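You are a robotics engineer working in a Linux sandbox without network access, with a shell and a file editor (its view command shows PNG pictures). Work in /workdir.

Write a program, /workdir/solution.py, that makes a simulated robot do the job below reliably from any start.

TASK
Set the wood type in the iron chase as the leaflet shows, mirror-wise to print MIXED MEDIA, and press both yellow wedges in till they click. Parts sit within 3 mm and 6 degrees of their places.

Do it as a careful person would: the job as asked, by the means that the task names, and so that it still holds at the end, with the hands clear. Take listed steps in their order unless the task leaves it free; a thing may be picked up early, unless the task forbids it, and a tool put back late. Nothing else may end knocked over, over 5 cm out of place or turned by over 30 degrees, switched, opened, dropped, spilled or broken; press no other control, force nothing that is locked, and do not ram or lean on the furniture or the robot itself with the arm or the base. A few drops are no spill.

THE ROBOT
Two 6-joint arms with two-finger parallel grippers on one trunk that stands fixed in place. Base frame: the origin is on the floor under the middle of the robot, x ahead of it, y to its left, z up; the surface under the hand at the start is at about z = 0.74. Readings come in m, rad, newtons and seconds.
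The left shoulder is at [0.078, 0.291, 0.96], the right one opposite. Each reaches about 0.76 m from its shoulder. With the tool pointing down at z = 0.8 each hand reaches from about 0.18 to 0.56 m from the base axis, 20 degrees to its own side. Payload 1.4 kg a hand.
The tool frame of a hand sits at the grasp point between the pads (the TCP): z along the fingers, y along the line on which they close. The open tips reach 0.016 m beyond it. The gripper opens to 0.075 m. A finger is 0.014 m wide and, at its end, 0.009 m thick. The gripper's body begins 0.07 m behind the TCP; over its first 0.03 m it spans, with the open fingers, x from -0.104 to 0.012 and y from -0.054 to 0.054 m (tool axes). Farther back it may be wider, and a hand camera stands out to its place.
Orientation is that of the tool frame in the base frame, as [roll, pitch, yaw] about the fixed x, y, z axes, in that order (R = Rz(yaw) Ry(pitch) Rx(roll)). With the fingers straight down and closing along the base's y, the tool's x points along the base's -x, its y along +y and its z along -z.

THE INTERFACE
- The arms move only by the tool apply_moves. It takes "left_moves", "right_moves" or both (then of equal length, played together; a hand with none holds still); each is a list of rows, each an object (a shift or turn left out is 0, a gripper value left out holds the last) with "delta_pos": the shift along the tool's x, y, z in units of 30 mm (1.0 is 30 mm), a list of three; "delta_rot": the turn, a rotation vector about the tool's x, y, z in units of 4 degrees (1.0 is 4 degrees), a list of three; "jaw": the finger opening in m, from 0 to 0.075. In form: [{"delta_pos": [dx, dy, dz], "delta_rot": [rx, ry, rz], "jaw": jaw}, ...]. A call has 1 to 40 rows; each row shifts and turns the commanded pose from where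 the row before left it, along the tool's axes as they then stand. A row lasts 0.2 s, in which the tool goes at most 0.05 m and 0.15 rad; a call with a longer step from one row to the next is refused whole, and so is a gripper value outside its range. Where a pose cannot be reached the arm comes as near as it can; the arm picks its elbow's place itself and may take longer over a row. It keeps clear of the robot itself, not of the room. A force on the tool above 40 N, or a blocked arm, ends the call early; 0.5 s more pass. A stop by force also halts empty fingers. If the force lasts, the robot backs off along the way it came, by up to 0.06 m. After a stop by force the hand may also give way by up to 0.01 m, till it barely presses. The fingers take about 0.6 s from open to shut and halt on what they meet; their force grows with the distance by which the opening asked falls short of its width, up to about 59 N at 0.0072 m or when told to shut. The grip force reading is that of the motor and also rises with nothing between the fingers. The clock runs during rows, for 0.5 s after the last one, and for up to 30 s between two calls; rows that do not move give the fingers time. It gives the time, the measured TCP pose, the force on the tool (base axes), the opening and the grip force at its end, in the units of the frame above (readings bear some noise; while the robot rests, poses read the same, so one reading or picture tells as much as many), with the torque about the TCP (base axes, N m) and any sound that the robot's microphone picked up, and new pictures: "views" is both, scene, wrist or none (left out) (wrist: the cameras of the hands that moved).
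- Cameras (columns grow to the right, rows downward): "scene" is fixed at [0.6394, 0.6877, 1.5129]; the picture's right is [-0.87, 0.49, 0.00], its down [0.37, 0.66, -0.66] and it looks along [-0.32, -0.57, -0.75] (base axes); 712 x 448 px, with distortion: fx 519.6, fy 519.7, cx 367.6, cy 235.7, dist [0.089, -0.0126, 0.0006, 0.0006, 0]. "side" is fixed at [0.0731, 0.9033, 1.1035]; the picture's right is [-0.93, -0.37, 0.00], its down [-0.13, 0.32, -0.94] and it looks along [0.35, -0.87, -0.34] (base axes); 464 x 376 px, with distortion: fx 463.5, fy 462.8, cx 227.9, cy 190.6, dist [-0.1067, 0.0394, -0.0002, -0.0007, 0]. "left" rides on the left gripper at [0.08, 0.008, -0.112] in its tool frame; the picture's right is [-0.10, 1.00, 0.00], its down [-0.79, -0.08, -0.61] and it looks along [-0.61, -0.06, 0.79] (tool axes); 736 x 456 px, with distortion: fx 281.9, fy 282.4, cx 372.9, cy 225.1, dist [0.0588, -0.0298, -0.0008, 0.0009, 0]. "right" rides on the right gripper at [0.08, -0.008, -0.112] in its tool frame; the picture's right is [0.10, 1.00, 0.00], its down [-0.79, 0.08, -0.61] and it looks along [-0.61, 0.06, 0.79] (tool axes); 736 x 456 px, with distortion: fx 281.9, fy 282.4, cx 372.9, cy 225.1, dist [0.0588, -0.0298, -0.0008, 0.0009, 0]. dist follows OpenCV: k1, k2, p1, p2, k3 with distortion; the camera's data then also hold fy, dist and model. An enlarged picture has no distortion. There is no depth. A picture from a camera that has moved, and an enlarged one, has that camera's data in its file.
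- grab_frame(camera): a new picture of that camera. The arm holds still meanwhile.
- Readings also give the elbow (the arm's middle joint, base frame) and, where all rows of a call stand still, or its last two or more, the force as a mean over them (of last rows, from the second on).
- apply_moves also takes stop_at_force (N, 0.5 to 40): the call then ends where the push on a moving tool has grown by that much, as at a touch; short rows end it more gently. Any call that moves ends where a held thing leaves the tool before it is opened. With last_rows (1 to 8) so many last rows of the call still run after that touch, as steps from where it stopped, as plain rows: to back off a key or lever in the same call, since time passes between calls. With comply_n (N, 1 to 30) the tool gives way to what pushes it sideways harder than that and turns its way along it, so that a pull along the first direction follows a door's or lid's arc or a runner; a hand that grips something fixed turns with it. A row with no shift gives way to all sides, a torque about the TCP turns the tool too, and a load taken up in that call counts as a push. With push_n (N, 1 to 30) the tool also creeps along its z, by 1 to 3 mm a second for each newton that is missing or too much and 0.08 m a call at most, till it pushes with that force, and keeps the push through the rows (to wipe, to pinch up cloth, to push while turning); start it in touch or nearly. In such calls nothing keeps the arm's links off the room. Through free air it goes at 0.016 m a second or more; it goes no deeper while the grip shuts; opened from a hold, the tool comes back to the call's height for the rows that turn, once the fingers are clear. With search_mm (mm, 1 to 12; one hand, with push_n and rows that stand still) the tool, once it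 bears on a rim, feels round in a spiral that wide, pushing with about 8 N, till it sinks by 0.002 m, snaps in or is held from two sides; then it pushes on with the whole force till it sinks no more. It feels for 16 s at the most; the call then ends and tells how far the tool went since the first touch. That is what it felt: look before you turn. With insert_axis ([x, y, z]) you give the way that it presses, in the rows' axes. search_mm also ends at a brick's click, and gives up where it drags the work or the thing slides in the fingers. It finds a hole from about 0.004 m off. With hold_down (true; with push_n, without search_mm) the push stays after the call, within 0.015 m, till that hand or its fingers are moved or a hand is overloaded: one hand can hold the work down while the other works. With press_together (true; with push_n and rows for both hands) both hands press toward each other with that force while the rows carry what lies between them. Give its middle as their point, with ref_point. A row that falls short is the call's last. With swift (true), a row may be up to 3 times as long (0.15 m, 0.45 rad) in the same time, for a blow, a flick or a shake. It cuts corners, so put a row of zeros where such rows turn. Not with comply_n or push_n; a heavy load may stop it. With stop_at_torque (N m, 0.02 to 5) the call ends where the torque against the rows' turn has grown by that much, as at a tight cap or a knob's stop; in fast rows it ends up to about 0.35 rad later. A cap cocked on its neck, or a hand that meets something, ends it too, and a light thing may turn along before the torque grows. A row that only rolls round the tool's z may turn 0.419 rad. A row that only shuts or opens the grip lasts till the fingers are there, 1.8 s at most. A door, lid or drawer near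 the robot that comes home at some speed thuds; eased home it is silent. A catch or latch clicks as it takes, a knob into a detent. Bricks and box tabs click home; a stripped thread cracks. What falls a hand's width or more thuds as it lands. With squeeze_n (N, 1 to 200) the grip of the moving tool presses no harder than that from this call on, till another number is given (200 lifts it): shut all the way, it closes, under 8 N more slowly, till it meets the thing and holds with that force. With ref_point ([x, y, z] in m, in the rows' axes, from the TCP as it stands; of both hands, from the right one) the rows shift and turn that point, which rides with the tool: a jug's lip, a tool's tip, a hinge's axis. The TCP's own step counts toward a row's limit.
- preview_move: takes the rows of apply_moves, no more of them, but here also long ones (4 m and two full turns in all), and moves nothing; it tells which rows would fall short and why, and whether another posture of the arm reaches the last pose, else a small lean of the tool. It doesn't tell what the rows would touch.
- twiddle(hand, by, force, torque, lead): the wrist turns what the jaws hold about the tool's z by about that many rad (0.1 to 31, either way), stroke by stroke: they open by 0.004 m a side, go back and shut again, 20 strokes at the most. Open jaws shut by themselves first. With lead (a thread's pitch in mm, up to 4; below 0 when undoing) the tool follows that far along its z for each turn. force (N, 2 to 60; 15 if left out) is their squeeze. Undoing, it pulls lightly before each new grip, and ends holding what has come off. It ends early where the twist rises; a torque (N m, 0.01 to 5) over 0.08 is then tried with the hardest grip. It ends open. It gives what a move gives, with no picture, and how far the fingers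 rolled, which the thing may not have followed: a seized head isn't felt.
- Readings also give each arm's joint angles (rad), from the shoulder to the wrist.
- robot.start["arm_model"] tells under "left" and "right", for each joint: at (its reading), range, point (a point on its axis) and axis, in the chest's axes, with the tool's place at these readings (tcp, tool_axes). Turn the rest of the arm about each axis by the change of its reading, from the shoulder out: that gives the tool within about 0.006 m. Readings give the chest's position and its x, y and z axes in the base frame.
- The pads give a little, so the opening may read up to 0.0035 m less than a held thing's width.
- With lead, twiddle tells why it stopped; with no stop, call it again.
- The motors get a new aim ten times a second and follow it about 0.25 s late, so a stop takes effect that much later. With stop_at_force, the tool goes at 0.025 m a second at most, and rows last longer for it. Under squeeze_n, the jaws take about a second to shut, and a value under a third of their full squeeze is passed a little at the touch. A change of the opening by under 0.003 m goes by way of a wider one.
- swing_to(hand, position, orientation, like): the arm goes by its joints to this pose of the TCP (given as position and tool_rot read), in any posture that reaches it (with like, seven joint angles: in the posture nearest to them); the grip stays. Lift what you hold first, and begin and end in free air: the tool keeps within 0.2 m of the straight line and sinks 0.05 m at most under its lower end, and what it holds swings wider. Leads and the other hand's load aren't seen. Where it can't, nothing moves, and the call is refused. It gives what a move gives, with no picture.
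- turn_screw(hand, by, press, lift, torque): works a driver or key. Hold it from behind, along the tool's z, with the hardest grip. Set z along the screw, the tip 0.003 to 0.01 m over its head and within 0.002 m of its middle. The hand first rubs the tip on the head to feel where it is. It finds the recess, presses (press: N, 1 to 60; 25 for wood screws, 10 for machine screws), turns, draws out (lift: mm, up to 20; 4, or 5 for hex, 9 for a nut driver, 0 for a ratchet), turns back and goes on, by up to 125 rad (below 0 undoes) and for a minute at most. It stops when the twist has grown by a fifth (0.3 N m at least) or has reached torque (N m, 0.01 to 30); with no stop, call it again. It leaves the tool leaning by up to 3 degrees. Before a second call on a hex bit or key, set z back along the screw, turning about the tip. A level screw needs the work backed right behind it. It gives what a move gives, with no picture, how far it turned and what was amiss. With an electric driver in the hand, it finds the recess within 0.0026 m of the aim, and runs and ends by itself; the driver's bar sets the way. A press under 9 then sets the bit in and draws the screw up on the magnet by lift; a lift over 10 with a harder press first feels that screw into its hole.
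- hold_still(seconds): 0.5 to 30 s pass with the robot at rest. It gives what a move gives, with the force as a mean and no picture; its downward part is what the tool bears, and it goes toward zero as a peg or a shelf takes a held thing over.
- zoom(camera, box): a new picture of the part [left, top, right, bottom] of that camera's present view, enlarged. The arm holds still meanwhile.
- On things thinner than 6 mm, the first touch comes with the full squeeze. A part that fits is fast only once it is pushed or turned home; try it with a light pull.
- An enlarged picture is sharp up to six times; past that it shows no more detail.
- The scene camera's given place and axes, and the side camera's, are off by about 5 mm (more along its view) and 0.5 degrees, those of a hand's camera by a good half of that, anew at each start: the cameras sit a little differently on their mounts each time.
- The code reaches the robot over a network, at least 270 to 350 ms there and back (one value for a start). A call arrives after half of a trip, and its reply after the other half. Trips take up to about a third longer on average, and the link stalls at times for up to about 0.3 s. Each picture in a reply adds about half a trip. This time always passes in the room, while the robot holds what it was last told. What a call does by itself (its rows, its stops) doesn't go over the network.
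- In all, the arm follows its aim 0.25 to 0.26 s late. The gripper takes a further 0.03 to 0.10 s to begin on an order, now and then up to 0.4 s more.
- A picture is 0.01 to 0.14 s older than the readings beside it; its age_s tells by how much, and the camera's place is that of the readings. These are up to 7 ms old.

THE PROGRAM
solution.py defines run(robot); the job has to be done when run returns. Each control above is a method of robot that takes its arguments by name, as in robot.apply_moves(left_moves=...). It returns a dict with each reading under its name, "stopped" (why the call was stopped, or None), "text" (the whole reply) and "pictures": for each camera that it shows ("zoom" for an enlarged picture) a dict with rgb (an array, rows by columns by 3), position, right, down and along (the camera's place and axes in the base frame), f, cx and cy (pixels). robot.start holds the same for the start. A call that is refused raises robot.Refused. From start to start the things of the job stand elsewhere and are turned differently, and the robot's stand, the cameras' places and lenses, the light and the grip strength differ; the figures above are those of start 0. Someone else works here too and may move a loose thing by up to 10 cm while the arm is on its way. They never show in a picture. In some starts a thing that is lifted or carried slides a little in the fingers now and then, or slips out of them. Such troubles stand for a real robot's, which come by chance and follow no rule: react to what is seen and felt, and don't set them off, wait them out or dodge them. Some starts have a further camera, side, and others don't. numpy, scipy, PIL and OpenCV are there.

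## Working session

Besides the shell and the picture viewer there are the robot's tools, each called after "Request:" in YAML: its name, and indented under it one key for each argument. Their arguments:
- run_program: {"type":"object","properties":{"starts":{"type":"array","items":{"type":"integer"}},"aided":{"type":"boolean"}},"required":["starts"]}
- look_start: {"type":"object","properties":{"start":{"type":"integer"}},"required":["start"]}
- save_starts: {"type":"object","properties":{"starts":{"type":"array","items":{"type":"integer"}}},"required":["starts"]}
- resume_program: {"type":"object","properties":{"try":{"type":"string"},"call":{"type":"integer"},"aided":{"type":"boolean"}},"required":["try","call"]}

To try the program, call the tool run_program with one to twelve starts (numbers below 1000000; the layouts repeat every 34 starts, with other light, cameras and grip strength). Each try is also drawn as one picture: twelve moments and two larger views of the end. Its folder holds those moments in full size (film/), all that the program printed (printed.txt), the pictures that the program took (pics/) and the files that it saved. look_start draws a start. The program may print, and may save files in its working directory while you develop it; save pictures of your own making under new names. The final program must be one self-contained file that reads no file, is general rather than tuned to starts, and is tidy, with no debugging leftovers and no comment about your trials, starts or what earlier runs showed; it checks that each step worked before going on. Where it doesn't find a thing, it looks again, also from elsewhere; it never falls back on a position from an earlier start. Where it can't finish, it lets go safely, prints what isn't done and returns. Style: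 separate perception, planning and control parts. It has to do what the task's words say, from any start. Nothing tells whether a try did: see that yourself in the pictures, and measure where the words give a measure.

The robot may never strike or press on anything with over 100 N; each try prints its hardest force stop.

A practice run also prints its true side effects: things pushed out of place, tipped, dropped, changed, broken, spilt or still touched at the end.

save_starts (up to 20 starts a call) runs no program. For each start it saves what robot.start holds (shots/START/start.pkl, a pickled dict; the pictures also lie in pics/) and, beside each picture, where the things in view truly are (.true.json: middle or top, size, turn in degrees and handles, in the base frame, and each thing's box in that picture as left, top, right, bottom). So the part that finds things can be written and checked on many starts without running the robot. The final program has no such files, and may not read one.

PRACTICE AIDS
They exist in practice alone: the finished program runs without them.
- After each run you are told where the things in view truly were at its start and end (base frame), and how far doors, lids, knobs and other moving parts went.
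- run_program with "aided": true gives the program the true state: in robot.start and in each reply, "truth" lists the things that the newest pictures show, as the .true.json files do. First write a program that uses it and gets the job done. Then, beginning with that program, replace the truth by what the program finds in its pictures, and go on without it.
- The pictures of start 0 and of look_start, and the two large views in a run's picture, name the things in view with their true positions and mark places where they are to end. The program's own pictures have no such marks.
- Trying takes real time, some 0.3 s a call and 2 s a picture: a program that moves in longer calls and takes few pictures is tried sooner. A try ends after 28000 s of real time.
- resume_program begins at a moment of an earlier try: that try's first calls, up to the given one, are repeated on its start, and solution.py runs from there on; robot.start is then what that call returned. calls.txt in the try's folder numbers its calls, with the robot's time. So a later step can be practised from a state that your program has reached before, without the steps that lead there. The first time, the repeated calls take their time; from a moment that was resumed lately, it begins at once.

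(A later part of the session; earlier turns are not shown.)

```bash
cd /workdir; cat src/d_search.py src/b_shapes.py
```

```text
# ======================================================================================
# Perception: searching a picture
# ======================================================================================

CELL = 2.5 * MM
MAP_CORNER, MAP_SHAPE = np.array([0.10, -0.72]), (304, 576)
MAP_POINTS = MAP_CORNER + CELL * np.moveaxis(np.indices(MAP_SHAPE), 0, -1)
CLOSE_FIT, WIDE_FIT = (3, 2, 2, 1.5, 1.2, 1.2), (7, 5, 4, 3, 3, 2, 2, 1.5, 1.2, 1.2)


def overhead(picture, height):
    """The colours of a level plane on the map's grid, and the cells that the picture shows."""
    points = np.dstack([MAP_POINTS, np.full(MAP_SHAPE, height)])
    pixels = picture.project(points)
    steep = unit(picture.camera[:3, 3] - points)[..., 2] > 0.35
    return picture.sample(pixels), picture.shows(pixels) & steep


def peaks(response, spacing, least):
    """Cells where the response is highest within the spacing, the strongest first."""
    size = int(spacing / CELL) * 2 + 1
    cells = np.argwhere((response >= cv2.dilate(response, np.ones((size, size)))) & (response > least))
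    return sorted(map(tuple, cells), key=lambda cell: -response[cell])


def lumps(picture, region, known):
    """Points of the region where the colours are as busy as on a small part, the busiest first;
    what the known boxes cover does not count."""
    colours, seen = overhead(picture, MAT_TOP + 20 * MM)
    if not (seen & region).any():
        return []
    red, green, blue = np.moveaxis(colours, -1, 0)
    busy = np.max([np.abs(channel - cv2.GaussianBlur(channel, (0, 0), 4 * MM / CELL))
                   for channel in (red, 1.5 * blue - 0.75 * red, 1.5 * (green - blue))], 0)
    cells = np.c_[MAP_POINTS[seen], np.full(seen.sum(), MAT_TOP + 20 * MM)]
    eye = picture.camera[:3, 3]
    busy[seen] *= ~behind_boxes(cells + 0.05 * unit(cells - eye), eye, known)
    total, weight = (cv2.GaussianBlur((image * seen).astype(np.float32), (0, 0), 12 * MM / CELL) for image in (busy, 1))
    response = total / (weight + 0.05) / (np.median(colours[seen]) + 20) * (seen & region)
    return [np.r_[MAP_POINTS[cell], MAT_TOP + 20 * MM] for cell in peaks(response.astype(np.float32), 16 * MM, 0.11)]


def strips(picture, region, length, width, height):
    """Poses of the three most marked reddish strips of this size in the region."""
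    colours, seen = overhead(picture, MAT_TOP + height)
    redness = ((colours[..., 0] - colours[..., 1]) / (colours.sum(-1) + 30) * seen).astype(np.float32)
    side, across = max(MAP_SHAPE), round((width + 8 * MM) / CELL)
    best, best_angle = np.zeros(MAP_SHAPE, np.float32), np.zeros(MAP_SHAPE)
    for angle in range(0, 180, 5):
        spin = cv2.getRotationMatrix2D((MAP_SHAPE[1] / 2, MAP_SHAPE[0] / 2), angle, 1)
        spin[1, 2] += (side - MAP_SHAPE[0]) / 2
        turned = cv2.blur(cv2.warpAffine(redness, spin, (side, side)), (3, int(width / CELL) - 1))
        ridge = turned - np.maximum(np.roll(turned, across, 0), np.roll(turned, -across, 0))
        ridge = cv2.blur(np.sqrt(np.maximum(ridge - 0.02, 0)), (int(length / CELL), 1))
        ridge = cv2.warpAffine(ridge, spin, MAP_SHAPE[::-1], flags=cv2.WARP_INVERSE_MAP | cv2.INTER_LINEAR)
        best_angle[ridge > best] = 90 - angle
        best = np.maximum(best, ridge)
    return [shift(*MAP_POINTS[cell], MAT_TOP) @ turn(Z, best_angle[cell] * DEG)
            for cell in peaks((best * region).astype(np.float32), 0.04, 0.15)[:3]]


def slide(picture, outline, frame, radius, blockers=(), heights=(0.0,), points=60):
    """The shift of an outline, level within the radius, that suits the picture best, and how well."""
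    edges = visible_edges(picture, outline, frame, blockers)
    if edges.share < 0.2:
        return 0.0, frame
    shrink = max(1, round(1.2 * picture.detail(frame[:3, 3])))
    falls, some = picture.colour_falls(shrink), slice(None, None, max(1, len(edges.trust) // points))
    steps = np.linspace(-radius, radius, 2 * int(radius / (1.4 * MM)) + 1)
    shifts = np.stack(np.meshgrid(steps, steps, heights), -1).reshape(-1, 3)
    placed, pixel = apply(frame, edges.point[some]), edges.pixel[some, None]
    slopes = (picture.project(placed[:, None] + MM * np.eye(3)) - pixel) / MM
    columns, rows = np.moveaxis(((pixel + shifts @ slopes) / shrink + 0.5).astype(int), -1, 0)
    cells = np.clip(rows, 0, falls.shape[0] - 1) * falls.shape[1] + np.clip(columns, 0, falls.shape[1] - 1)
    plain = ~edges.colour[some].any(1)
    colour = np.where(plain[:, None], 0.2, edges.colour[some])
    weights = (edges.across[some, :, None] * colour[:, None]).reshape(-1, 6, 1).astype(np.float32)
    strength = (falls.reshape(-1, 6).take(cells, 0) @ weights)[..., 0]
    strength[plain] = np.abs(strength[plain])
    total = edges.trust[some] @ (strength / (np.abs(strength) + 0.12)) / edges.trust[some].sum()
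    return float(total.max()), pose(shifts[total.argmax()]) @ frame


def is_yellow(colours):
    """Which colours are a wedge's yellow; it pales in bright light."""
    _, green, blue = colours.T
    return green - blue > np.minimum(0.34, 0.42 - 0.00085 * green) * (green + blue + 20)


def is_green(red, green, blue):
    return (green > 1.1 * red + 3) & (green > blue)


def top_colours(picture, kind, frame, extent=0.3):
    """Colours at the visible points of the inner part of that face of a part which points up."""
    points = np.array(list(itertools.product(np.linspace(-extent, extent, 5), repeat=3)))
    up = np.abs(frame[2, :3]).argmax()
    points[:, up] = 0.5 * np.sign(frame[2, up])
    pixels = picture.project(apply(frame, (points + (0, 0, 0.5)) * kind.size))
    return picture.sample(pixels[None])[0][picture.shows(pixels)]


def has_its_colours(picture, kind, frame):
    """Since other things could lend the edges, a wedge must be yellow on top, a fallen block plain
    and not yellow, and an upright letter must show none of the mat's green."""
    if kind is WEDGE or frame[2, 2] < 0.3:
        colours = top_colours(picture, kind, frame)
        return (len(colours) >= 20 and (is_yellow(colours).mean() > 0.5) == (kind is WEDGE)
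                and (kind is WEDGE or colours[:, 0].std() < 0.2 * colours[:, 0].mean()))
    colours = top_colours(picture, kind, frame, 0.38)
    return kind.outline.stencil is None or (is_green(*colours.T) & (colours[:, 1] > 55)).sum() <= 0.12 * len(colours)


def fit_kind(picture, kind, frame, belief, blockers=(), reaches=WIDE_FIT):
    fit = fit_outline(picture, kind.outline, frame, frame, belief, blockers, reaches)
    fit.score *= has_its_colours(picture, kind, fit.frame)
    return fit


def best_fit(picture, guesses, radius, belief, blockers=(), keep=3):
    """The best of several (kind, pose) guesses: all are slid into place, the most promising are fitted."""
    slid = sorted(((*slide(picture, kind.outline, frame, radius, blockers), kind) for kind, frame in guesses),
                  key=lambda entry: -entry[0])
    fits = [(kind, fit_kind(picture, kind, frame, belief, blockers)) for _, frame, kind in slid[:keep]]
    return max(fits, key=lambda entry: entry[1].score, default=(None, Fit(np.eye(4))))


def refit(picture, kind, frame, radius, belief, blockers=(), swing=0.0):
    """Finds a thing again near where it was, turned by up to the swing."""
    turns = np.arange(-(swing // (5 * DEG)), swing // (5 * DEG) + 1) * 5 * DEG
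    guesses = [(kind, pose(frame[:3, 3], rotation(Z * angle) @ frame[:3, :3])) for angle in turns]
    return best_fit(picture, guesses, radius, belief, blockers, keep=2)[1]


def refit_long(picture, outline, frame, radius, belief, blockers=()):
    """Finds a long thing again: first by its long edges, then lengthwise by the few edges across it."""
    def merit(moved):
        edges = visible_edges(picture, outline, moved, blockers)
        if len(edges.index) == 0:
            return 0.0
        reach = max(1.0, 0.5 * picture.detail(moved[:3, 3]))
        offset, strength = find_edges(picture, edges, reach)
        crosswise = np.abs(outline.tangent[edges.index, 0]) < 0.5
        return (edges.trust * (strength * np.exp(-0.5 * (offset / reach) ** 2) - 0.15))[crosswise].sum()

    _, slid = slide(picture, outline, frame, radius, blockers, np.linspace(-0.6, 0.6, 7) * radius, 150)
    fit = max((fit_outline(picture, outline, start, frame, belief, blockers, WIDE_FIT) for start in (frame, slid)),
              key=lambda fit: fit.score)
    level = fit.frame @ shift(-(inverse(frame) @ fit.frame)[0, 3])
    along = max(np.arange(-1.5 * radius, 1.5 * radius, MM), key=lambda x: merit(level @ shift(x)) - abs(x) / 0.03)
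    return max(fit_outline(picture, outline, level @ shift(along), frame, belief, blockers, CLOSE_FIT), fit,
               key=lambda fit: fit.score)


def try_leaning(picture, kind, fit, blockers=()):
    """Fits a part once more from several leans, since it may rest on an edge."""
    top, fits = shift(z=kind.size[2]), [fit]
    for axis in (X, -X, Y, -Y):
        start = pose(apply(fit.frame, top[:3, 3]), rotation(axis * 12 * DEG) @ fit.frame[:3, :3]) @ inverse(top)
        fits.append(fit_kind(picture, kind, start, stiffness(6, 8), blockers))
    return max(fits, key=lambda other: other.score + 0.04 * (other is fit))


def guesses_at(picture, point, kind, rests, floors):
    """Poses of a kind, resting in these ways at these heights, in which its top appears where the point does."""
    for rest, floor in itertools.product(rests, floors):
        top = picture.point_at(picture.project(point), floor + np.abs(rest[2, :3]) @ kind.size)
        for angle in np.arange(0, (kind.period if abs(rest[2, 2]) > 0.9 else 2 * np.pi) - 0.01, 15 * DEG):
            yield kind, shift(*top[:2], floor) @ turn(Z, angle) @ rest


def identify(picture, point, kinds, floors, blockers=()):
    """Which of the kinds is near the point, and how: a wedge in any way, a block only upright."""
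    around = point + np.c_[np.reshape(np.indices((7, 7)).T - 3, (-1, 2)) * 3 * MM, np.full(49, -5 * MM)]
    yellow = is_yellow(picture.sample(picture.project(around)[None])[0]).mean() > 0.15
    guesses = [guess for kind in kinds if (kind is WEDGE) == yellow
               for guess in guesses_at(picture, point, kind, kind.rests()[:4 if yellow else 1], floors)]
    kind, fit = best_fit(picture, guesses, 14 * MM, stiffness(6, 6), blockers, keep=3 + len(floors) + 2 * yellow)
    return kind, try_leaning(picture, kind, fit, blockers) if 0.45 < fit.score < 0.8 else fit


def evidence(picture, kind, fit):
    """A fit's score, which counts for less if it rests on a block's body alone, with the figure turned away."""
    facing = unit(picture.camera[:3, 3] - apply(fit.frame, kind.size * Z)) @ fit.frame[:3, 2]
    return fit.score - 0.1 * (kind is not WEDGE and facing < 0.2)


def identify_fallen(picture, point, kind, floors, blockers=()):
    """How a block of this kind lies near the point if it has fallen over: first its box, then its figure's side."""
    guesses = list(guesses_at(picture, point, kind, kind.rests()[1:4], floors))
    box = best_fit(picture, guesses, 16 * MM, stiffness(5, 5), blockers, keep=8)[1]
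    halves = [about(kind.size * (0, 0, 0.5), turn(axis, np.pi)) for axis in (X, Y, Z)]
    fits = [fit_kind(picture, kind, box.frame @ half, stiffness(4, 4), blockers) for half in halves if box.score > 0.5]
    return max([box] + fits, key=lambda fit: evidence(picture, kind, fit))


def squared_up(hold, kind):
    """A part's pose in the tool's frame once the pads have centred it and turned it square to them."""
    middle, across = kind.size * (0, 0, 0.5), hold[:3, np.abs(hold[1, :3]).argmax()]
    skew = np.cross(across * np.sign(across[1]), Y)
    squaring = rotation(unit(skew) * np.arcsin(np.linalg.norm(skew)))
    return pose(apply(hold, middle) * (1, 0, 1), squaring @ hold[:3, :3]) @ pose(-middle)


def fit_held(picture, kind, tool, hold, blockers=()):
    """Fits a part between the pads, where it can only have slid along them or rolled between them."""
    across = np.abs(hold[1, :3]) > 0.7
    belief = stiffness(np.where(across, 1, 4), np.where(across, 1.5 if kind is BAR else 5, 1.5))
    best = unmoved = fit_kind(picture, kind, tool @ hold, belief, blockers)
    for roll, drop in itertools.product((0, -8, 8), (0, 5)):
        if best.score < 0.75:
            start = tool @ about(FINGERTIP - 4 * MM * Z, turn(Y, roll * DEG)) @ shift(z=drop * MM) @ hold
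            fit = refit(picture, kind, start, 6 * MM, belief, blockers)
            if fit.score > best.score and mismatch(fit.frame, tool @ hold) < 16 * MM:
                best = fit
    return best if best.score > max(unmoved.score + 0.1, 0.7) else unmoved


def find_chase(picture, region):
    marks = strips(picture, region, 0.06, 0.011, 0.017)
    guesses = [(CHASE, mark @ turn(Z, angle * DEG) @ inverse(RED_MARK))
               for mark in marks for angle in (-4, 0, 4, 176, 180, 184)]
    return best_fit(picture, guesses, 14 * MM, stiffness(20, 4))[1]


def find_bar(picture, region, blockers=()):
    guesses = [(BAR, strip @ shift(along) @ turn(Z, angle * DEG))
               for strip in strips(picture, region, 0.186, 0.018, 0.010)
               for along in (-0.025, 0, 0.025) for angle in (-2, 0, 2)]
    return best_fit(picture, guesses, 14 * MM, stiffness(6, (5, 3, 5)), blockers)[1]


def find_mount(data, side, gap):
    """Where the camera sits on the hand, from the fingers' edges in its picture."""
    picture = Picture(data)
    picture.camera = nominal_mount(side)
    fit = fit_outline(picture, finger_outline(gap), np.eye(4), np.eye(4), stiffness(2.7, 0.3), reaches=WIDE_FIT)
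    return Fit(inverse(fit.frame) @ picture.camera, fit.score)


# ======================================================================================
# The things of the job
# ======================================================================================

ANY, BRIGHT, DARK = (0, 0, 0), (0.5, 0.3, 0.2), (-0.7, -0.3, 0)
WOOD, BROWN, RED, BLUE = (1.0, 0, -0.5), (1.3, -1.3, 0), (1, -0.5, 0), (-0.3, 0, 1)
YELLOW, IRON = (0.45, 0.35, -1.3), (0.9, -1.5, 0.9)
BODY_HEIGHT, RELIEF, STENCIL_CELL, STENCIL_SIZE = 21, 2, 0.25, 192


class Outline:
    """Points along the edges of a solid, each with the normals of its two faces.

    colour is the way the colour falls from the solid to what lies behind it, crease_colour the way
    it falls from the first face to the second.  An edge with relief belongs to a raised figure.
    cargo lists boxes that ride on the solid and may hide its edges, and stencil maps a raised
    letter, which may hide them too.
    """

    def __init__(self):
        self.rows, self.cargo, self.stencil = [], [], None

    def add(self, start, end, first, second, colour, crease_colour=ANY, radius=0.0, relief=0.0,
            trust=1.0, crease_trust=0.4, step=2.0):
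        """Adds one edge; its measures are in millimetres."""
        start, end = np.array(start, float), np.array(end, float)
        length = np.linalg.norm(end - start)
        margin = min(0.4 * length, 0.7 + radius)
        count = max(1, round((length - 2 * margin) / step))
        crease_trust *= 1 - unit(first) @ unit(second)
        for place in margin + (np.arange(count) + 0.5) / count * (length - 2 * margin):
            point = start + (end - start) * place / length
            self.rows.append([*point * MM, *(end - start) / length, *unit(first), *unit(second), *colour,
                              *crease_colour, radius * MM, relief * MM, trust, crease_trust])

    def add_prism(self, profile, low, high, axes=np.eye(3), **look):
        """A convex profile, counter-clockwise in the first two axes, drawn out along the third."""
        corners = np.c_[profile, np.zeros(len(profile))] @ axes
        up = axes[2]
        normals = unit(np.cross(np.roll(corners, -1, 0) - corners, up))
        for i, (a, b) in enumerate(zip(corners, np.roll(corners, -1, 0))):
            self.add(a + high * up, b + high * up, up, normals[i], **look)
            self.add(a + low * up, b + low * up, -up, normals[i], **look)
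            self.add(a + low * up, a + high * up, normals[i - 1], normals[i], **look)

    def add_figure(self, polygon, top, relief, colour, **look):
        """A raised figure; its polygon runs counter-clockwise, that of a hole clockwise."""
        corners = np.c_[polygon, np.full(len(polygon), top)]
        for a, b in zip(corners, np.roll(corners, -1, 0)):
            self.add(a, b, Z, np.cross(b - a, Z), colour, relief=relief, **look)

    def finish(self):
        table = np.array(self.rows)
        self.point, self.tangent, self.first, self.second, self.colour, self.crease_colour = \
            np.split(table[:, :18], 6, axis=1)
        self.radius, self.relief, self.trust, self.crease_trust = table[:, 18:].T
        return self

    def carrying(self, boxes):
        loaded = copy.copy(self)
        loaded.cargo = boxes
        return loaded


def rectangle(width, depth, y=0.0):
    return [(width / 2, y - depth / 2), (width / 2, y + depth / 2),
            (-width / 2, y + depth / 2), (-width / 2, y - depth / 2)]


def with_mirror_image(half):
    """Completes a polygon from its half at x >= 0, given upward."""
    return half + [(-x, y) for x, y in reversed(half) if x]


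def with_lower_half(half):
    """Completes a polygon from its half at y >= 0, given from right to left."""
    return half + [(x, -y) for x, y in reversed(half) if y]


def half_ellipse(x, width, height):
    return [(x - width * np.sin(angle), height * np.cos(angle)) for angle in np.linspace(0, np.pi, 9)]


@dataclass(eq=False)
class Kind:
    """A kind of part: its body's size, its edges, and the turn after which it looks the same."""
    name: str
    size: np.ndarray
    outline: Outline
    period: float

    def box(self, frame, margin=0.0):
        return frame, self.size * (-0.5, -0.5, 0) - margin, self.size * (0.5, 0.5, 1) + margin

    def points(self):
        """Points on the top and the underside of its body."""
        along = np.linspace(-0.5, 0.5, 3 + int(self.size[0] / 0.03))
        return np.array(list(itertools.product(along, (-0.5, 0, 0.5), (0, 1)))) * self.size

    def rests(self):
        """Its poses over the origin when it stands upright, lies on a side or an end, or on its head."""
        turns = [np.eye(4), turn(Y, np.pi / 2), turn(X, np.pi / 2), turn(Y, np.pi)]
        if self.period > 4:
            turns += [turn(Y, -np.pi / 2), turn(X, -np.pi / 2)]
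        return [shift(z=np.abs(way[2, :3]) @ self.size / 2) @ way @ shift(z=-self.size[2] / 2) for way in turns]


def flips_of(kind):
    return [turn(Z, angle) for angle in np.arange(0, 6, kind.period)]


def nearest_alike(kind, frame, other):
    """Of the poses in which a part looks as it does in the frame, the one most like the other pose."""
    return max((frame @ flip for flip in flips_of(kind)), key=lambda way: way[:3, 0] @ other[:3, 0])


def block(name, width, figure, period=360, ink=DARK):
    outline, letter = Outline(), ink is DARK
    outline.add_prism(rectangle(width, 40), 0, BODY_HEIGHT, colour=WOOD if letter else ANY, radius=1.2,
                      trust=0.5, crease_trust=0.15)
    for polygon in figure:
        outline.add_figure(polygon, BODY_HEIGHT + RELIEF, RELIEF if letter else 0.2, ink, step=1.5)
    if letter:
        cells = [np.int32(np.array(polygon) / STENCIL_CELL + STENCIL_SIZE / 2) for polygon in figure]
        outline.stencil = cv2.fillPoly(np.zeros((STENCIL_SIZE,) * 2, np.uint8), cells, 1)
    return Kind(name, np.array([width, 40, BODY_HEIGHT]) * MM, outline.finish(), period * DEG)


def wedge():
    outline = Outline()
    outline.add_prism([(5.3, 0), (8, 7.2), (8, 21), (-8, 21), (-8, 7.2), (-5.3, 0)], -19, 19,
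                      np.array([X, Z, -Y]), colour=YELLOW, crease_trust=0.6, step=1.5)
    return Kind("yellow wedge", np.array([16, 38, 21]) * MM, outline.finish(), np.pi)


def spacing_bar():
    outline = Outline()
    outline.add_prism(rectangle(186, 18), 0, 13, colour=BROWN, crease_colour=BRIGHT, radius=0.5, step=3)
    return Kind("spacing bar", np.array([186, 18, 13]) * MM, outline.finish(), np.pi)


def chase():
    outline = Outline()
    for (width, depth), facing, colour, trust in ((220, 131.1), 1, IRON, 0.6), ((188.85, 100.2), -1, BRIGHT, 0.3):
        corners = np.c_[rectangle(width, depth), np.full(4, 16)]
        for a, b in zip(corners, np.roll(corners, -1, 0)):
            outline.add(a, b, Z, facing * np.cross(b - a, Z), colour, BRIGHT, trust=trust, crease_trust=1, step=4)
    outline.add_figure(rectangle(60, 11, -58.15), 17.3, 0.01, RED)
    return Kind("iron chase", np.array([220, 131.1, 16]) * MM, outline.finish(), 2 * np.pi)


LETTER_M = block("letter M", 36, [with_mirror_image(
    [(0, -13.15), (9.87, 3.85), (9.87, -17.56), (15.72, -17.56), (15.72, 17.56), (11.02, 17.56), (0, -1.36)])])
LETTER_X = block("letter X", 30, [with_mirror_image(
    [(0, -5.31), (8.22, -17.68), (10.78, -17.68), (13.04, -16.17), (13.04, -14.44), (3.5, 0),
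     (13.04, 14.44), (13.04, 16.17), (10.78, 17.68), (8.22, 17.68), (0, 5.31)])], 180)
LETTER_D = block("letter D", 28, [[(11.76, -17.64), (11.76, 17.64)] + half_ellipse(0.54, 12.21, 17.64),
                                  ([(5.88, -11.82), (5.88, 11.82)] + half_ellipse(1.27, 6.98, 11.82))[::-1]])
LETTER_A = block("letter A", 33, [with_mirror_image(
    [(0, -9.68), (6.19, -9.68), (9.24, -17.61), (12.16, -17.61), (14.49, -16.52), (14.49, -15.08), (2.01, 17.61)]),
    [(0, 6.61), (3.95, -3.82), (-3.95, -3.82)]])
LETTER_E = block("letter E", 25, [with_lower_half(
    [(10.21, 17.67), (-10.21, 17.67), (-10.21, 11.86), (4.31, 11.86), (4.31, 2.92), (-6.57, 2.92)])])
LETTER_I = block("letter I", 17, [rectangle(5.86, 35.28)], 180)
DIAMOND = block("red diamond", 34, [[(13.72, 0), (0, 17.31), (-13.72, 0), (0, -17.31)],
                                    [(5.54, 0), (0, -7.04), (-5.54, 0), (0, 7.04)]], 180, RED)
STAR = block("blue star", 31, [[(radius * np.cos(i * np.pi / 8), radius * np.sin(i * np.pi / 8))
                                for i, radius in enumerate((14.1, 6.6) * 8)]], 180, BLUE)
WEDGE, BAR, CHASE = wedge(), spacing_bar(), chase()

MAT_TOP, MAT_THICKNESS = 0.746, 6 * MM
BED_HALF, BED_FLOOR, RED_MARK = np.array([94.4, 50.1]) * MM, 5 * MM, shift(y=-58.15 * MM)
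FAR_ROW = (LETTER_M, LETTER_I, LETTER_X, LETTER_E, LETTER_D, DIAMOND)
NEAR_ROW = (STAR, LETTER_M, LETTER_E, LETTER_D, LETTER_I, LETTER_A)
SMALL_KINDS = tuple(dict.fromkeys(FAR_ROW + NEAR_ROW + (WEDGE,)))


@dataclass(eq=False)
class Place:
    """Where a part belongs in the chase when all is pushed up into the far right corner."""
    kind: Kind
    frame: np.ndarray
    row: str


def row_places(kinds, row, far_side):
    end, places = BED_HALF[0], []
    for kind in kinds:
        width, depth, _ = kind.size
        places.append(Place(kind, shift(end - width / 2, far_side - depth / 2, BED_FLOOR), row))
        end -= width
    return places


def leaflet_order():
    """The far row, the bar, the near row, then the wedges; each row fills from its right end."""
    far = row_places(FAR_ROW + (WEDGE,), "far", BED_HALF[1])
    bar = row_places((BAR,), "middle", BED_HALF[1] - 40 * MM)
    near = row_places(NEAR_ROW + (WEDGE,), "near", BED_HALF[1] - 58 * MM)
    return far[:-1] + bar + near[:-1] + far[-1:] + near[-1:]


PLACES = leaflet_order()
BAR_PLACE = next(place for place in PLACES if place.kind is BAR)
NEEDED = Counter(place.kind for place in PLACES)


def chase_boxes(frame):
    """The chase's floor and its four walls."""
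    (x, y), (outer_x, outer_y, top) = BED_HALF, CHASE.size * (0.5, 0.5, 1)
    corners = [((-x, -y, 0), (x, y, BED_FLOOR)),
               ((x, -outer_y, 0), (outer_x, outer_y, top)), ((-outer_x, -outer_y, 0), (-x, outer_y, top)),
               ((-x, y, 0), (x, outer_y, top)), ((-x, -outer_y, 0), (x, -y, top))]
    return [(frame, np.array(low), np.array(high)) for low, high in corners]


# ======================================================================================
# The hand
# ======================================================================================

SIDES = {"left": 1, "right": -1}
FINGERTIP = np.array([0.8, 0, 15.6]) * MM
WIDEST = 0.075
FAR_POINTS = 33


def nominal_mount(side):
    sign = SIDES[side]
    axes = np.array([[-0.098 * sign, 0.9952, 0], [-0.7878, -0.0773 * sign, -0.6112],
                     [-0.6083, -0.0598 * sign, 0.7913]]).T
    return pose((0.08, 0.008 * sign, -0.1112), Rotation.from_matrix(axes).as_matrix())


def on_finger(points, gap, sign):
    """Tool coordinates of points that are given in millimetres from one finger's pad."""
    return (np.array(points) * MM + (0, gap / 2, 0)) * (1, sign, 1)


def finger_outline(gap):
    outline, black = Outline(), (-0.3, -0.45, -0.25)
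    outer = [(6.75, 2.06, 15.7), (6.9, 6.9, -12.23), (7.21, 18.14, -40)]
    inner = [(6.12, -0.12, 15.53), (-4.38, -0.26, 15.47), (-17.71, -0.3, 0), (-40.11, 1.24, -25)]
    for sign, (line, facing) in itertools.product((1, -1), ((outer, Y), (inner, -Y))):
        corners = on_finger(line, gap, sign) / MM
        for a, b in zip(corners, corners[1:]):
            outline.add(a, b, X, sign * facing, black, relief=0.001, step=1)
    return outline.finish()


def hand_hulls(gap):
    """Corners of convex pieces that together fill the fingers and the gripper's body."""
    tip = [(x, y, 15.6) for x in (6.5, -4.4) for y in (0, 2.1)]
    middle = [(x, y, -12.2) for x in (7, -28.5) for y in (0, 7)]
    knee = [(x, y, -40) for x in (7.3, -56) for y in (0, 18.2)]
    root = [(x, y, -70) for x in (9, -92) for y in (0, 27)]
    pieces = [on_finger(piece, gap, sign) for sign in (1, -1)
              for piece in (tip + middle, middle + knee, knee + root)]
    return pieces + [np.array(list(itertools.product((12, -104), (-54, 54), (-70, -100)))) * MM]


def hand_points(gap):
    """Points spread over the outside of the fingers, the gripper's body and the camera."""
    finger = []
    for z in (15.6, 12.5, 9.5, 6.5, 3, -3, -12, -25, -40, -55):
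        back, thickness = -4.4 - 0.88 * (15.6 - z), np.interp(-z, (-15.6, 12.2, 40, 70), (4, 8.5, 18.1, 27))
        finger += [(6.7, 0, z), (6.7, thickness, z), (back, 0, z), (back, thickness / 2, z)]
    body = list(itertools.product((12, -27, -65, -104), (-54, -18, 18, 54), (-70,)))
    body += list(itertools.product((12, -104), (-54, 54), (-100,))) + [(-75, 0, -190), (-75, 0, -140)]
    camera = [(x, y, z) for x, z in ((62, -108), (84, -102), (104, -118)) for y in (-25, 0, 25)]
    camera += [(39, -20, -105), (39, 20, -105)]
    return np.vstack([on_finger(finger, gap, 1), on_finger(finger, gap, -1), np.array(body + camera) * MM])
```

```bash
cd /workdir; cat src/a_geometry.py src/f_kinematics.py src/g_calibration.py; cat exp/dev.py exp/t0.py exp/lg.sh build.py
```

```text
"""Sets wood type in a chase, mirror-wise, and locks both rows with their wedges.

Lengths are in metres, angles in radians, poses are 4 x 4 matrices.  The frame of the chase and of
each part has its origin under the middle, x along the rows, y toward the top of the letters, z up.
"""
import copy
import itertools
from collections import Counter
from contextlib import suppress
from dataclasses import dataclass, field

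import cv2
import numpy as np
from scipy.optimize import least_squares
from scipy.spatial.transform import Rotation

cv2.setNumThreads(1)

MM = 0.001
DEG = np.pi / 180
X, Y, Z = np.eye(3)


# ======================================================================================
# Geometry
# ======================================================================================

def rotation(vector):
    return cv2.Rodrigues(np.array(vector, float))[0]


def rotation_vector(matrix):
    return Rotation.from_matrix(matrix[:3, :3]).as_rotvec()


def pose(position=(0, 0, 0), matrix=None):
    result = np.eye(4)
    result[:3, 3] = position
    if matrix is not None:
        result[:3, :3] = matrix
    return result


def shift(x=0.0, y=0.0, z=0.0):
    return pose((x, y, z))


def turn(axis, angle):
    return pose(matrix=rotation(axis * angle))


def inverse(frame):
    return pose(-frame[:3, :3].T @ frame[:3, 3], frame[:3, :3].T)


def apply(frame, points):
    return np.asarray(points) @ frame[:3, :3].T + frame[:3, 3]


def from_twist(twist):
    return pose(twist[:3], rotation(twist[3:]))


def to_twist(frame):
    return np.r_[frame[:3, 3], rotation_vector(frame)]


def heading(frame):
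    return np.arctan2(frame[1, 0], frame[0, 0])


def lean(frame):
    return np.arccos(np.clip(frame[2, 2], -1, 1))


def wrap(angle, period=2 * np.pi):
    return (angle + period / 2) % period - period / 2


def unit(vectors):
    vectors = np.asarray(vectors, float)
    return vectors / np.maximum(np.linalg.norm(vectors, axis=-1, keepdims=True), 1e-12)


def distance(a, b):
    """Distance between the origins of two poses, seen from above."""
    return float(np.linalg.norm(a[:2, 3] - b[:2, 3]))


def mismatch(a, b):
    """How far two poses are apart, as the larger of the shift and of the turn's effect at a finger's length."""
    change = to_twist(inverse(a) @ b)
    return max(np.linalg.norm(change[:3]), 0.06 * np.linalg.norm(change[3:]))


def levelled(frame):
    return pose(frame[:3, 3]) @ turn(Z, heading(frame))


def raised(frame, height):
    return shift(z=height) @ frame


def about(point, motion):
    """The motion carried out around a point instead of the origin."""
    return pose(point) @ motion @ pose(-np.asarray(point))


def box_distance(box, points):
    """Distance of points from a (pose, low corner, high corner) box; negative inside."""
    frame, low, high = box
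    beyond = np.abs((points - frame[:3, 3]) @ frame[:3, :3] - (low + high) / 2) - (high - low) / 2
    return np.linalg.norm(np.maximum(beyond, 0), axis=-1) + np.minimum(beyond.max(-1), 0)


# ======================================================================================
# Planning: the arm's kinematics
# ======================================================================================

SHOULDER_AXIS, SHOULDER_OUT, SHOULDER_HEIGHT = (0.06, 0.30), 0.02, 0.96
UPPER_ARM, FOREARM, FOREARM_BEND = 0.264, np.hypot(0.245, 0.06), np.arctan2(0.06, 0.245)
WRIST_LINK, WRIST_TO_TOOL = 0.074, np.array([0.044, 0.0, 0.1663])
PITCH_LIMIT, ROLL_LIMIT = 1.515, 2.04
JOINT_DOUBT = np.array([1.0, 1.5, 1.5, 2.0, 2.0, 2.0]) * DEG
DOWN = np.diag([-1.0, 1.0, -1.0, 1.0])


@dataclass(eq=False)
class Linkage:
    """An arm as the planner sees it; offsets lead from the joints' readings to their true angles."""
    side: str
    offsets: np.ndarray


def shoulder(side):
    return np.array([SHOULDER_AXIS[0], SIDES[side] * SHOULDER_AXIS[1], SHOULDER_HEIGHT])


def forward(side, joints):
    """Tool pose for the joints: swivel, shoulder, elbow, and the wrist's pitch, yaw and roll."""
    swivel, upper, elbow, pitch, yaw, roll = joints
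    lower, tilt = upper + elbow - FOREARM_BEND, upper + elbow + pitch - np.pi
    out = SHOULDER_OUT + UPPER_ARM * np.sin(upper) + FOREARM * np.sin(lower) - WRIST_LINK * np.sin(tilt)
    up = UPPER_ARM * np.cos(upper) + FOREARM * np.cos(lower) - WRIST_LINK * np.cos(tilt)
    return (pose(shoulder(side)) @ turn(Z, swivel) @ shift(out, 0, up) @ turn(Y, tilt) @ turn(X, yaw)
            @ turn(Z, roll) @ DOWN @ pose(WRIST_TO_TOOL))


def solve(side, tools):
    """Joints for one tool pose or a stack of them, and by how much the arm could stretch further."""
    axes = tools[..., :3, :3]
    wrist = tools[..., :3, 3] - axes @ WRIST_TO_TOOL - shoulder(side)
    swivel = np.arctan2(wrist[..., 1], wrist[..., 0])
    cos, sin = np.cos(swivel)[..., None], np.sin(swivel)[..., None]
    outward = cos * axes[..., 0, :] + sin * axes[..., 1, :]
    sideways = cos * axes[..., 1, :] - sin * axes[..., 0, :]
    tilt = np.arctan2(-outward[..., 2], -axes[..., 2, 2])
    yaw = np.arcsin(np.clip(sideways[..., 2], -1, 1))
    roll = np.arctan2(-sideways[..., 0], sideways[..., 1])
    out = np.hypot(wrist[..., 0], wrist[..., 1]) - SHOULDER_OUT + WRIST_LINK * np.sin(tilt)
    up = wrist[..., 2] + WRIST_LINK * np.cos(tilt)
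    span = np.hypot(out, up)
    bend = np.arccos(np.clip((span ** 2 - UPPER_ARM ** 2 - FOREARM ** 2) / (2 * UPPER_ARM * FOREARM), -1, 1))
    upper = np.arctan2(out, up) - np.arctan2(FOREARM * np.sin(bend), UPPER_ARM + FOREARM * np.cos(bend))
    elbow = bend + FOREARM_BEND
    joints = np.stack([swivel, upper, elbow, tilt + np.pi - upper - elbow, yaw, roll], -1)
    return joints, UPPER_ARM + FOREARM - span


def jacobian(side, joints):
    """Shift and turn of the tool, in the base's axes, for each joint."""
    tool, columns = forward(side, joints), []
    for nudge in np.eye(6) * 1e-5:
        columns.append(difference(forward(side, joints + nudge), tool) / 1e-5)
    return np.array(columns).T


def difference(frame, other):
    """Shift and turn, in the base's axes, that lead from the other pose to this one."""
    return np.r_[frame[:3, 3] - other[:3, 3], rotation_vector(frame[:3, :3] @ other[:3, :3].T)]


def displaced(frame, change):
    return pose(frame[:3, 3] + change[:3], rotation(change[3:]) @ frame[:3, :3])


def upright(x, y, z, yaw=0.0, pitch=0.0):
    """The tool pointing down with the camera toward -x, then pitched toward +x and turned by yaw."""
    return shift(x, y, z) @ turn(Z, yaw) @ turn(Y, -pitch) @ DOWN


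def between(side, start, end, pace):
    """Poses that lead evenly by the joints from start to end, with the height changing evenly too.

    A nearly stretched arm gets more of them, since a swift elbow would take the tool off its way.
    """
    first, last = solve(side, start)[0], solve(side, end)[0]
    sweep = jacobian(side, (first + last) / 2) @ (last - first)
    count = int(np.ceil(max(np.linalg.norm(sweep[:3]) / pace, np.linalg.norm(sweep[3:]) / min(0.11, 7 * pace),
                            abs(last[2] - first[2]) / (2 * pace), 1)))
    tools = []
    for part in np.arange(1, count + 1) / count:
        tools.append(forward(side, first + part * (last - first)))
        tools[-1][2, 3] = start[2, 3] + part * (end[2, 3] - start[2, 3])
    return tools


# ======================================================================================
# Perception: what the joints' readings are off by
# ======================================================================================

@dataclass
class Sighting:
    """The chase as a hand's camera saw it: the joints' readings, and the chase in the tool's frame."""
    side: str
    joints: np.ndarray
    chase: np.ndarray
    covariance: np.ndarray


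def calibrate(sightings):
    """Offsets of each arm's joints, and the chase's pose, with which all sightings agree on a level chase."""
    first = forward(sightings[0].side, sightings[0].joints) @ sightings[0].chase
    slack = np.linalg.inv(stiffness(2.0, 0.3))
    scales = [np.linalg.inv(np.linalg.cholesky(0.1 * seen.covariance + slack)) for seen in sightings]

    def unpack(values):
        return dict(zip(SIDES, values[:12].reshape(2, 6))), shift(*values[12:15]) @ turn(Z, values[15])

    def errors(values):
        offsets, frame = unpack(values)
        misses = [scale @ to_twist(inverse(forward(seen.side, seen.joints + offsets[seen.side]) @ seen.chase) @ frame)
                  for seen, scale in zip(sightings, scales)]
        return np.concatenate(misses + [values[:12] / np.tile(JOINT_DOUBT, 2), [(values[14] - MAT_TOP) / (1.5 * MM)]])

    return unpack(least_squares(errors, np.r_[np.zeros(12), first[:3, 3], heading(first)],
                                loss="soft_l1", f_scale=2.5, x_scale=0.01).x)
# ---- development logging (not part of the final program) ----
import pickle, time, traceback, functools
np.set_printoptions(precision=1, suppress=True, linewidth=200)
_U = np.r_[[1e3] * 3, [1 / DEG] * 3]
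_S = dict(t=0, call=0, truth=[], depth=0, ts=None, shots=[])
_F = open('log.txt', 'w')
def log(*a):
    print('#%d' % _S['call'], ' '.join(' '.join(map(str, a)).split()).replace('[ ', '[') if 'Traceback' not in str(a[0]) else a[0], file=_F, flush=True)
def _fmt(f): 
    return '(%.1f %.1f %.1f | %.1f %.1f y%.1f)' % (*f[:3, 3] * 1e3, np.arcsin(f[2, 1]) / DEG, -np.arcsin(f[2, 0]) / DEG, heading(f) / DEG)
def _true_in_chase(kind, est):
    T = _S['truth']; C = [t for t in T if t['name'] == 'iron chase'] or _S.get('lastC')
    if not C: return ''
    _S['lastC'] = C
    Cf = shift(*C[0]['centre']) @ turn(Z, C[0]['yaw'] * DEG) @ shift(z=-.008); best = None
    for t in T:
        if kind.name.lower() in t['name']:
            h = kind.size[2] + (.002 if 'block' in t['name'] else 0)
            f = inverse(Cf) @ shift(*t['centre']) @ turn(Z, t['yaw'] * DEG) @ shift(z=-h / 2)
            d = np.linalg.norm(f[:3, 3] - est[:3, 3])
            if best is None or d < best[0]: best = (d, f, t)
    return '' if best is None else 'TRUE(%.1f %.1f %.1f | tilt %d y%.0f)' % (*best[1][:3, 3] * 1e3, best[2]['tilt'], heading(best[1]) / DEG)
def _part(part):
    w = _S['ts'].world; e = inverse(w.chase) @ part.frame
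    return part.kind.name + ' inchase' + _fmt(e) + ' ' + _true_in_chase(part.kind, e)
class _Robot:
    def __init__(s, r): s.r = r; s.start = r.start; s.Refused = r.Refused; _S['truth'] = r.start.get('truth', [])
    def __getattr__(s, n):
        def f(**k):
            r = getattr(s.r, n)(**k); _S['call'] += 1; _S['t'] = r.get('time_s', _S['t'])
            if r.get('truth') and r.get('pictures'):
                T = r['truth']; _S['truth'] = T['things'] if isinstance(T, dict) else T
            if n == 'apply_moves':
                side = 'left' if 'left_moves' in k else 'right'
                extra = [l for l in r['text'].splitlines() if not l.startswith(('time_s', 'left_', 'right_', 'chest', 'truth')) and 'joints allow' not in l]
                log('. move', side[0], len(k[side + '_moves']), 'gap %.1f' % (r[side + '_finger_gap'] * 1e3), 'F', r[side + '_contact_force'], r['stopped'] or '', ' / '.join(extra)[:260])
            return r
        return f
def _wrap(cls, name, before=None, after=None):
    orig = getattr(cls, name) if cls else globals()[name]
    @functools.wraps(orig)
    def f(*a, **k):
        if before: log(name, before(*a, **k)); _S['depth'] += 1
        try: r = orig(*a, **k)
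        except (Setback, Stuck) as e:
            if not hasattr(e, 'logged'): log('!!', type(e).__name__, e); e.logged = 1
            raise
        finally:
            if before: _S['depth'] -= 1
        if after:
            t = after(r, *a, **k)
            if t: log(name, '->', t)
        return r
    setattr(cls, name, f) if cls else globals().__setitem__(name, f)
def _gd(p):
    if p is None: return 'None'
    g = p.grip; x = g.tool[:3, 0]
    return '%s %s cost %.1f pitch %+d tool(x%s y%s) open %.0f %s %s' % (p.part.kind.name, p.arm.side, p.cost, round(np.degrees(-np.arcsin(x[2]))), g.tool[:3, 0], g.tool[:3, 1], g.opening * 1e3, _fmt(p.part.frame), 'DIRECT' if p.spot is None else 'to ' + _fmt(p.spot))
def _shot(r, arm, *a, **k):
    w = _S['ts'].world
    _S['shots'].append(dict(call=_S['call'], side=arm.side, tool=arm.tool(), camera=r.camera.copy(), gap=arm.gap, truth=_S['truth'], chase=w and w.chase.copy(),
        parts=w and [(p.kind.name, p.frame.copy(), p.quality, p.place and PLACES.index(p.place)) for p in w.parts]))
    pickle.dump(dict(shots=_S['shots'], table=w and {k: v for k, v in w.table.__dict__.items() if k != 'green'}), open('shots.pkl', 'wb'))
_wrap(None, 'plan_move', after=lambda r, *a: _gd(r))
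_wrap(None, 'fit_held', after=lambda r, pic, kind, tool, hold, *a: 'score %.2f share %.2f change %s' % (r.score, r.share, to_twist(inverse(hold) @ inverse(tool) @ r.frame) * _U))
_wrap(None, 'calibrate', after=lambda r, s: '%d sightings %s %s %s' % (len(s), r[0]['left'] / DEG, r[0]['right'] / DEG, _fmt(r[1])))
_wrap(None, 'route', after=lambda r, *a: 'vias %d' % (len(r) - 1) if len(r) > 1 else '')
_wrap(Arm, 'look', after=_shot)
_wrap(Arm, 'settle', after=lambda r, arm, tool, *a, **k: '%s' % (difference(arm.tool(), tool) * _U))
_wrap(World, 'measure', after=lambda r, w, pic, part: '%s%s score %.2f share %.2f change %s' % ('SET ' * bool(part.place), part.kind.name, r.score, r.share, to_twist(inverse(part.frame) @ r.frame) * _U))
_wrap(World, 'fit_chase', after=lambda r, *a, **k: 'score %.2f share %.2f' % (r.score, r.share))
_wrap(None, 'identify', after=lambda r, *a: '%s %.2f %.2f %s' % (r[0] and r[0].name, r[1].score, r[1].share, _fmt(r[1].frame)) if r[1].score > .6 else '')
_wrap(World, 'admit', after=lambda r, w, pic, kind, fit, *a: '%s score %.2f share %.2f %s %s' % (kind and kind.name, fit.score, fit.share, _fmt(fit.frame), 'ADDED') if w.parts and w.parts[-1].frame is fit.frame else '')
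_o_send = Arm.send; _S['sends'] = []
def _send(arm, aims, jaw=None):
    import sys
    rec = dict(call=_S['call'] + 1, side=arm.side, before=arm.read_joints(), aim0=solve(arm.side, arm.aim)[0], aims=solve(arm.side, np.array(aims))[0], state=arm.play.state.copy(),
               touching=sys._getframe(1).f_locals.get('touching'), by=sys._getframe(2).f_code.co_name, loaded=bool(_S['ts'].load))
    r = _o_send(arm, aims, jaw); _S['sends'].append(dict(rec, after=arm.read_joints(), done=r, t=_S['t'])); pickle.dump(_S['sends'], open('sends.pkl', 'wb')); return r
Arm.send = _send
_o_tc = World.track_chase
def _tc(w, pic, held=None):
    c = w.chase; r = _o_tc(w, pic, held); log('track_chase', r, to_twist(inverse(c) @ w.chase) * _U, _part(held) if held else ''); return r
World.track_chase = _tc
for _n in ('survey', 'search', 'push_bar', 'let_go', 'put_down', 'line_up', 'press', 'proofread', 'unload'): _wrap(Typesetter, _n, before=lambda *a, **k: '')
_wrap(Typesetter, 'look_at', before=lambda s, p, *a: p * 1e3)
_wrap(Typesetter, 'take', before=lambda s, p: p.part.kind.name)
_wrap(Typesetter, 'advance', before=lambda s, p: '==== %d %s cpu %.0f' % (PLACES.index(p), p.kind.name, time.process_time()))
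_wrap(Typesetter, 'set_in', before=lambda s, p, *a: _fmt(p.frame))
_wrap(Typesetter, 'inspect', after=lambda r, s, arm, part: '%s place %s' % (_part(part), part.place and part.place.frame[:2, 3] * 1e3))
_wrap(World, 'forget', after=lambda r, w, part: _part(part))
_wrap(None, 'identify_fallen', after=lambda r, pic, pt, kind, *a: '%s %.2f %.2f %s z%s' % (kind.name, r.score, r.share, _fmt(r.frame), r.frame[:3, 2]) if r.score > .55 else '')
_o_rt = World.review_type
def _rt(w, pic):
    before = {p: p.place for p in w.parts}; _o_rt(w, pic)
    for p in w.parts:
        if before.get(p) is not p.place: log('PLACE', p.place and PLACES.index(p.place), _part(p))
World.review_type = _rt
_o_init = Typesetter.__init__
def _init(s, robot): _S['ts'] = s; _o_init(s, robot)
Typesetter.__init__ = _init
_o_run = run
_o_survey = Typesetter.survey
def _survey(s):
    _o_survey(s)
    if _S.get('resumed'): s.proofread()
Typesetter.survey = _survey
def run(robot):
    robot = _Robot(robot)
    if 'left' not in robot.start.get('pictures', {}):
        _S['resumed'] = True; robot.start = dict(robot.start, pictures={s: robot.grab_frame(camera=s)['pictures'][s] for s in SIDES})
    try: _o_run(robot)
    except Exception:
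        log(traceback.format_exc()); print('CRASH', traceback.format_exc()[-300:])
    log('END cpu %.0f' % time.process_time())
import glob,pickle,sys,time
sys.path.insert(0,'/workdir');from truth import things,start
for m in sorted(glob.glob('/workdir/src/*.py')): exec(open(m).read())
exec(open('/workdir/exp/mont.py').read())
np.set_printoptions(precision=1,suppress=True,linewidth=200)
U=np.r_[[1e3]*3,[1/DEG]*3]
def kind_of(name):
    for k in SMALL_KINDS+(BAR,CHASE):
        if k.name.lower() in name: return k
def true_frame(t):
    k=kind_of(t['name']);h=k.size[2]+(.002 if 'block' in t['name'] else 0)
    return shift(*t['centre'])@turn(Z,t['yaw']*DEG)@shift(z=-h/2)
def true_things(st): return [(kind_of(t['name']),true_frame(t),t) for t in things(st) if kind_of(t['name'])]
def draw(pic,items,s=1,im=None):
    if im is None: im=cv2.resize(np.clip(255*(pic.rgb/255)**.8,0,255).astype(np.uint8),None,fx=s,fy=s,interpolation=cv2.INTER_CUBIC)
    for o,f,*c in items:
        for p in visible_edges(pic,o,f).pixel: cv2.circle(im,tuple((((p+.5)*s-.5)*16).astype(int).tolist()),12,c[0] if c else (0,255,0),-1,cv2.LINE_AA,4)
    return im
def mkpic(data,side,joints,gap,mount,offsets):
    p=Picture(data);T=forward(side,joints+offsets);p.camera=T@mount;p.hide([apply(T,h) for h in hand_hulls(gap)]);return p
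def load_rec(st,use=(0,1,3,4)):
    R=pickle.load(open(f'/workdir/runs/011_start{st}/rec.pkl','rb'));s=R['start'];off,F=pickle.load(open('/tmp/cal.pkl','rb'))[st]
    M={side:find_mount(s['pictures'][side],side,s[side+'_finger_gap']).frame for side in SIDES}
    P=[[mkpic(d,v['side'],v['joints'],v['gap'],M[v['side']],off[v['side']]) for d in v['pics']] for v in R['views']]
    TH=true_things(st);C=[f for k,f,_ in TH if k is CHASE][0];G=F@inverse(C)
    return P,Table([P[i][0] for i in use]),F,[(k,G@f,t) for k,f,t in TH]
import json
from PIL import Image
KINDS={k.name:k for k in SMALL_KINDS+(BAR,)}
class Run:
    def __init__(s,name):
        s.dir=glob.glob(f'/workdir/runs/{name}')[0];D=pickle.load(open(s.dir+'/shots.pkl','rb'));s.shots={d['call']:d for d in D['shots']}
        s.table=Table.__new__(Table);s.table.__dict__.update(D['table'] or {})
    def pic(s,call):
        d=s.shots[call];f=sorted([g for g in glob.glob(f'{s.dir}/pics/*.png') if '/000_' not in g],key=lambda g:int(g.split('/')[-1].split('_')[0]))[list(s.shots).index(call)-len(s.shots)];J=json.load(open(f[:-4]+'.json'));J['rgb']=np.array(Image.open(f).convert('RGB'))
        p=Picture(J);p.camera=d['camera'];p.hide([apply(d['tool'],h) for h in hand_hulls(d['gap'])]);return p
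    def world(s,call):
        d=s.shots[call];W=World(s.table,d['chase']);W.parts=[Part(KINDS[n],f,q,None if pl is None else PLACES[pl]) for n,f,q,pl in d['parts']];return W
def draw_fit(pic,outline,frame,blockers=(),im=None):
    if im is None: im=np.clip(255*(pic.rgb/255)**.8,0,255).astype(np.uint8)
    e=visible_edges(pic,outline,frame,blockers)
    if len(e.index)<2: return im
    o,s=find_edges(pic,e,1.2);a=np.minimum(s/.6,1)*np.exp(-.5*(o/.8)**2)
    for p,v in zip(e.pixel,a): cv2.circle(im,tuple((p*16).astype(int).tolist()),22,(int(255*min(1,2-2*v)),int(255*min(1,2*v)),0),-1,cv2.LINE_AA,4)
    return im
def blockers_at(R,c):
    d=R.shots[c];W=R.world(c);bl=[q.box(-.7*MM) for q in W.parts if q.place]
    if .01<d['gap']<.041:
        prev=[k for k in R.shots if k<c][-1];q=min(W.loose(),key=lambda q:np.linalg.norm(q.middle()-apply(R.shots[prev]['tool'],FINGERTIP)))
        bl.append(q.kind.box(d['tool']@inverse(R.shots[prev]['tool'])@q.frame,-.7*MM))
    return bl
#!/bin/bash
# lg.sh run from to [exclude-regex]
awk -v a=$2 -v b=$3 '{n=substr($1,2)+0} n>=a && n<=b' runs/$1/log.txt | grep -vE "${4:-^ZZZ}" | sed -E 's/tool\(x.*\) open/open/; s/track_chase/tc/; s/inchase//; s/change //; s/score //; s/share //; s/ -> / /; s/letter //; s/yellow //; s/spacing //; s/measure/ms/; s/-0\.0/0/g; s/\. /  /g; s/ +/ /g' | cut -c1-${W:-170}
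import sys,glob
mods=sorted(glob.glob('/workdir/src/*.py'))
text=''.join(open(m).read() for m in mods)
for extra in sys.argv[1:]: text+='\n\n'+open(extra).read()
open('/workdir/solution.py','w').write(text)
compile(text,'solution.py','exec');print(len(text.splitlines()),'lines')
```

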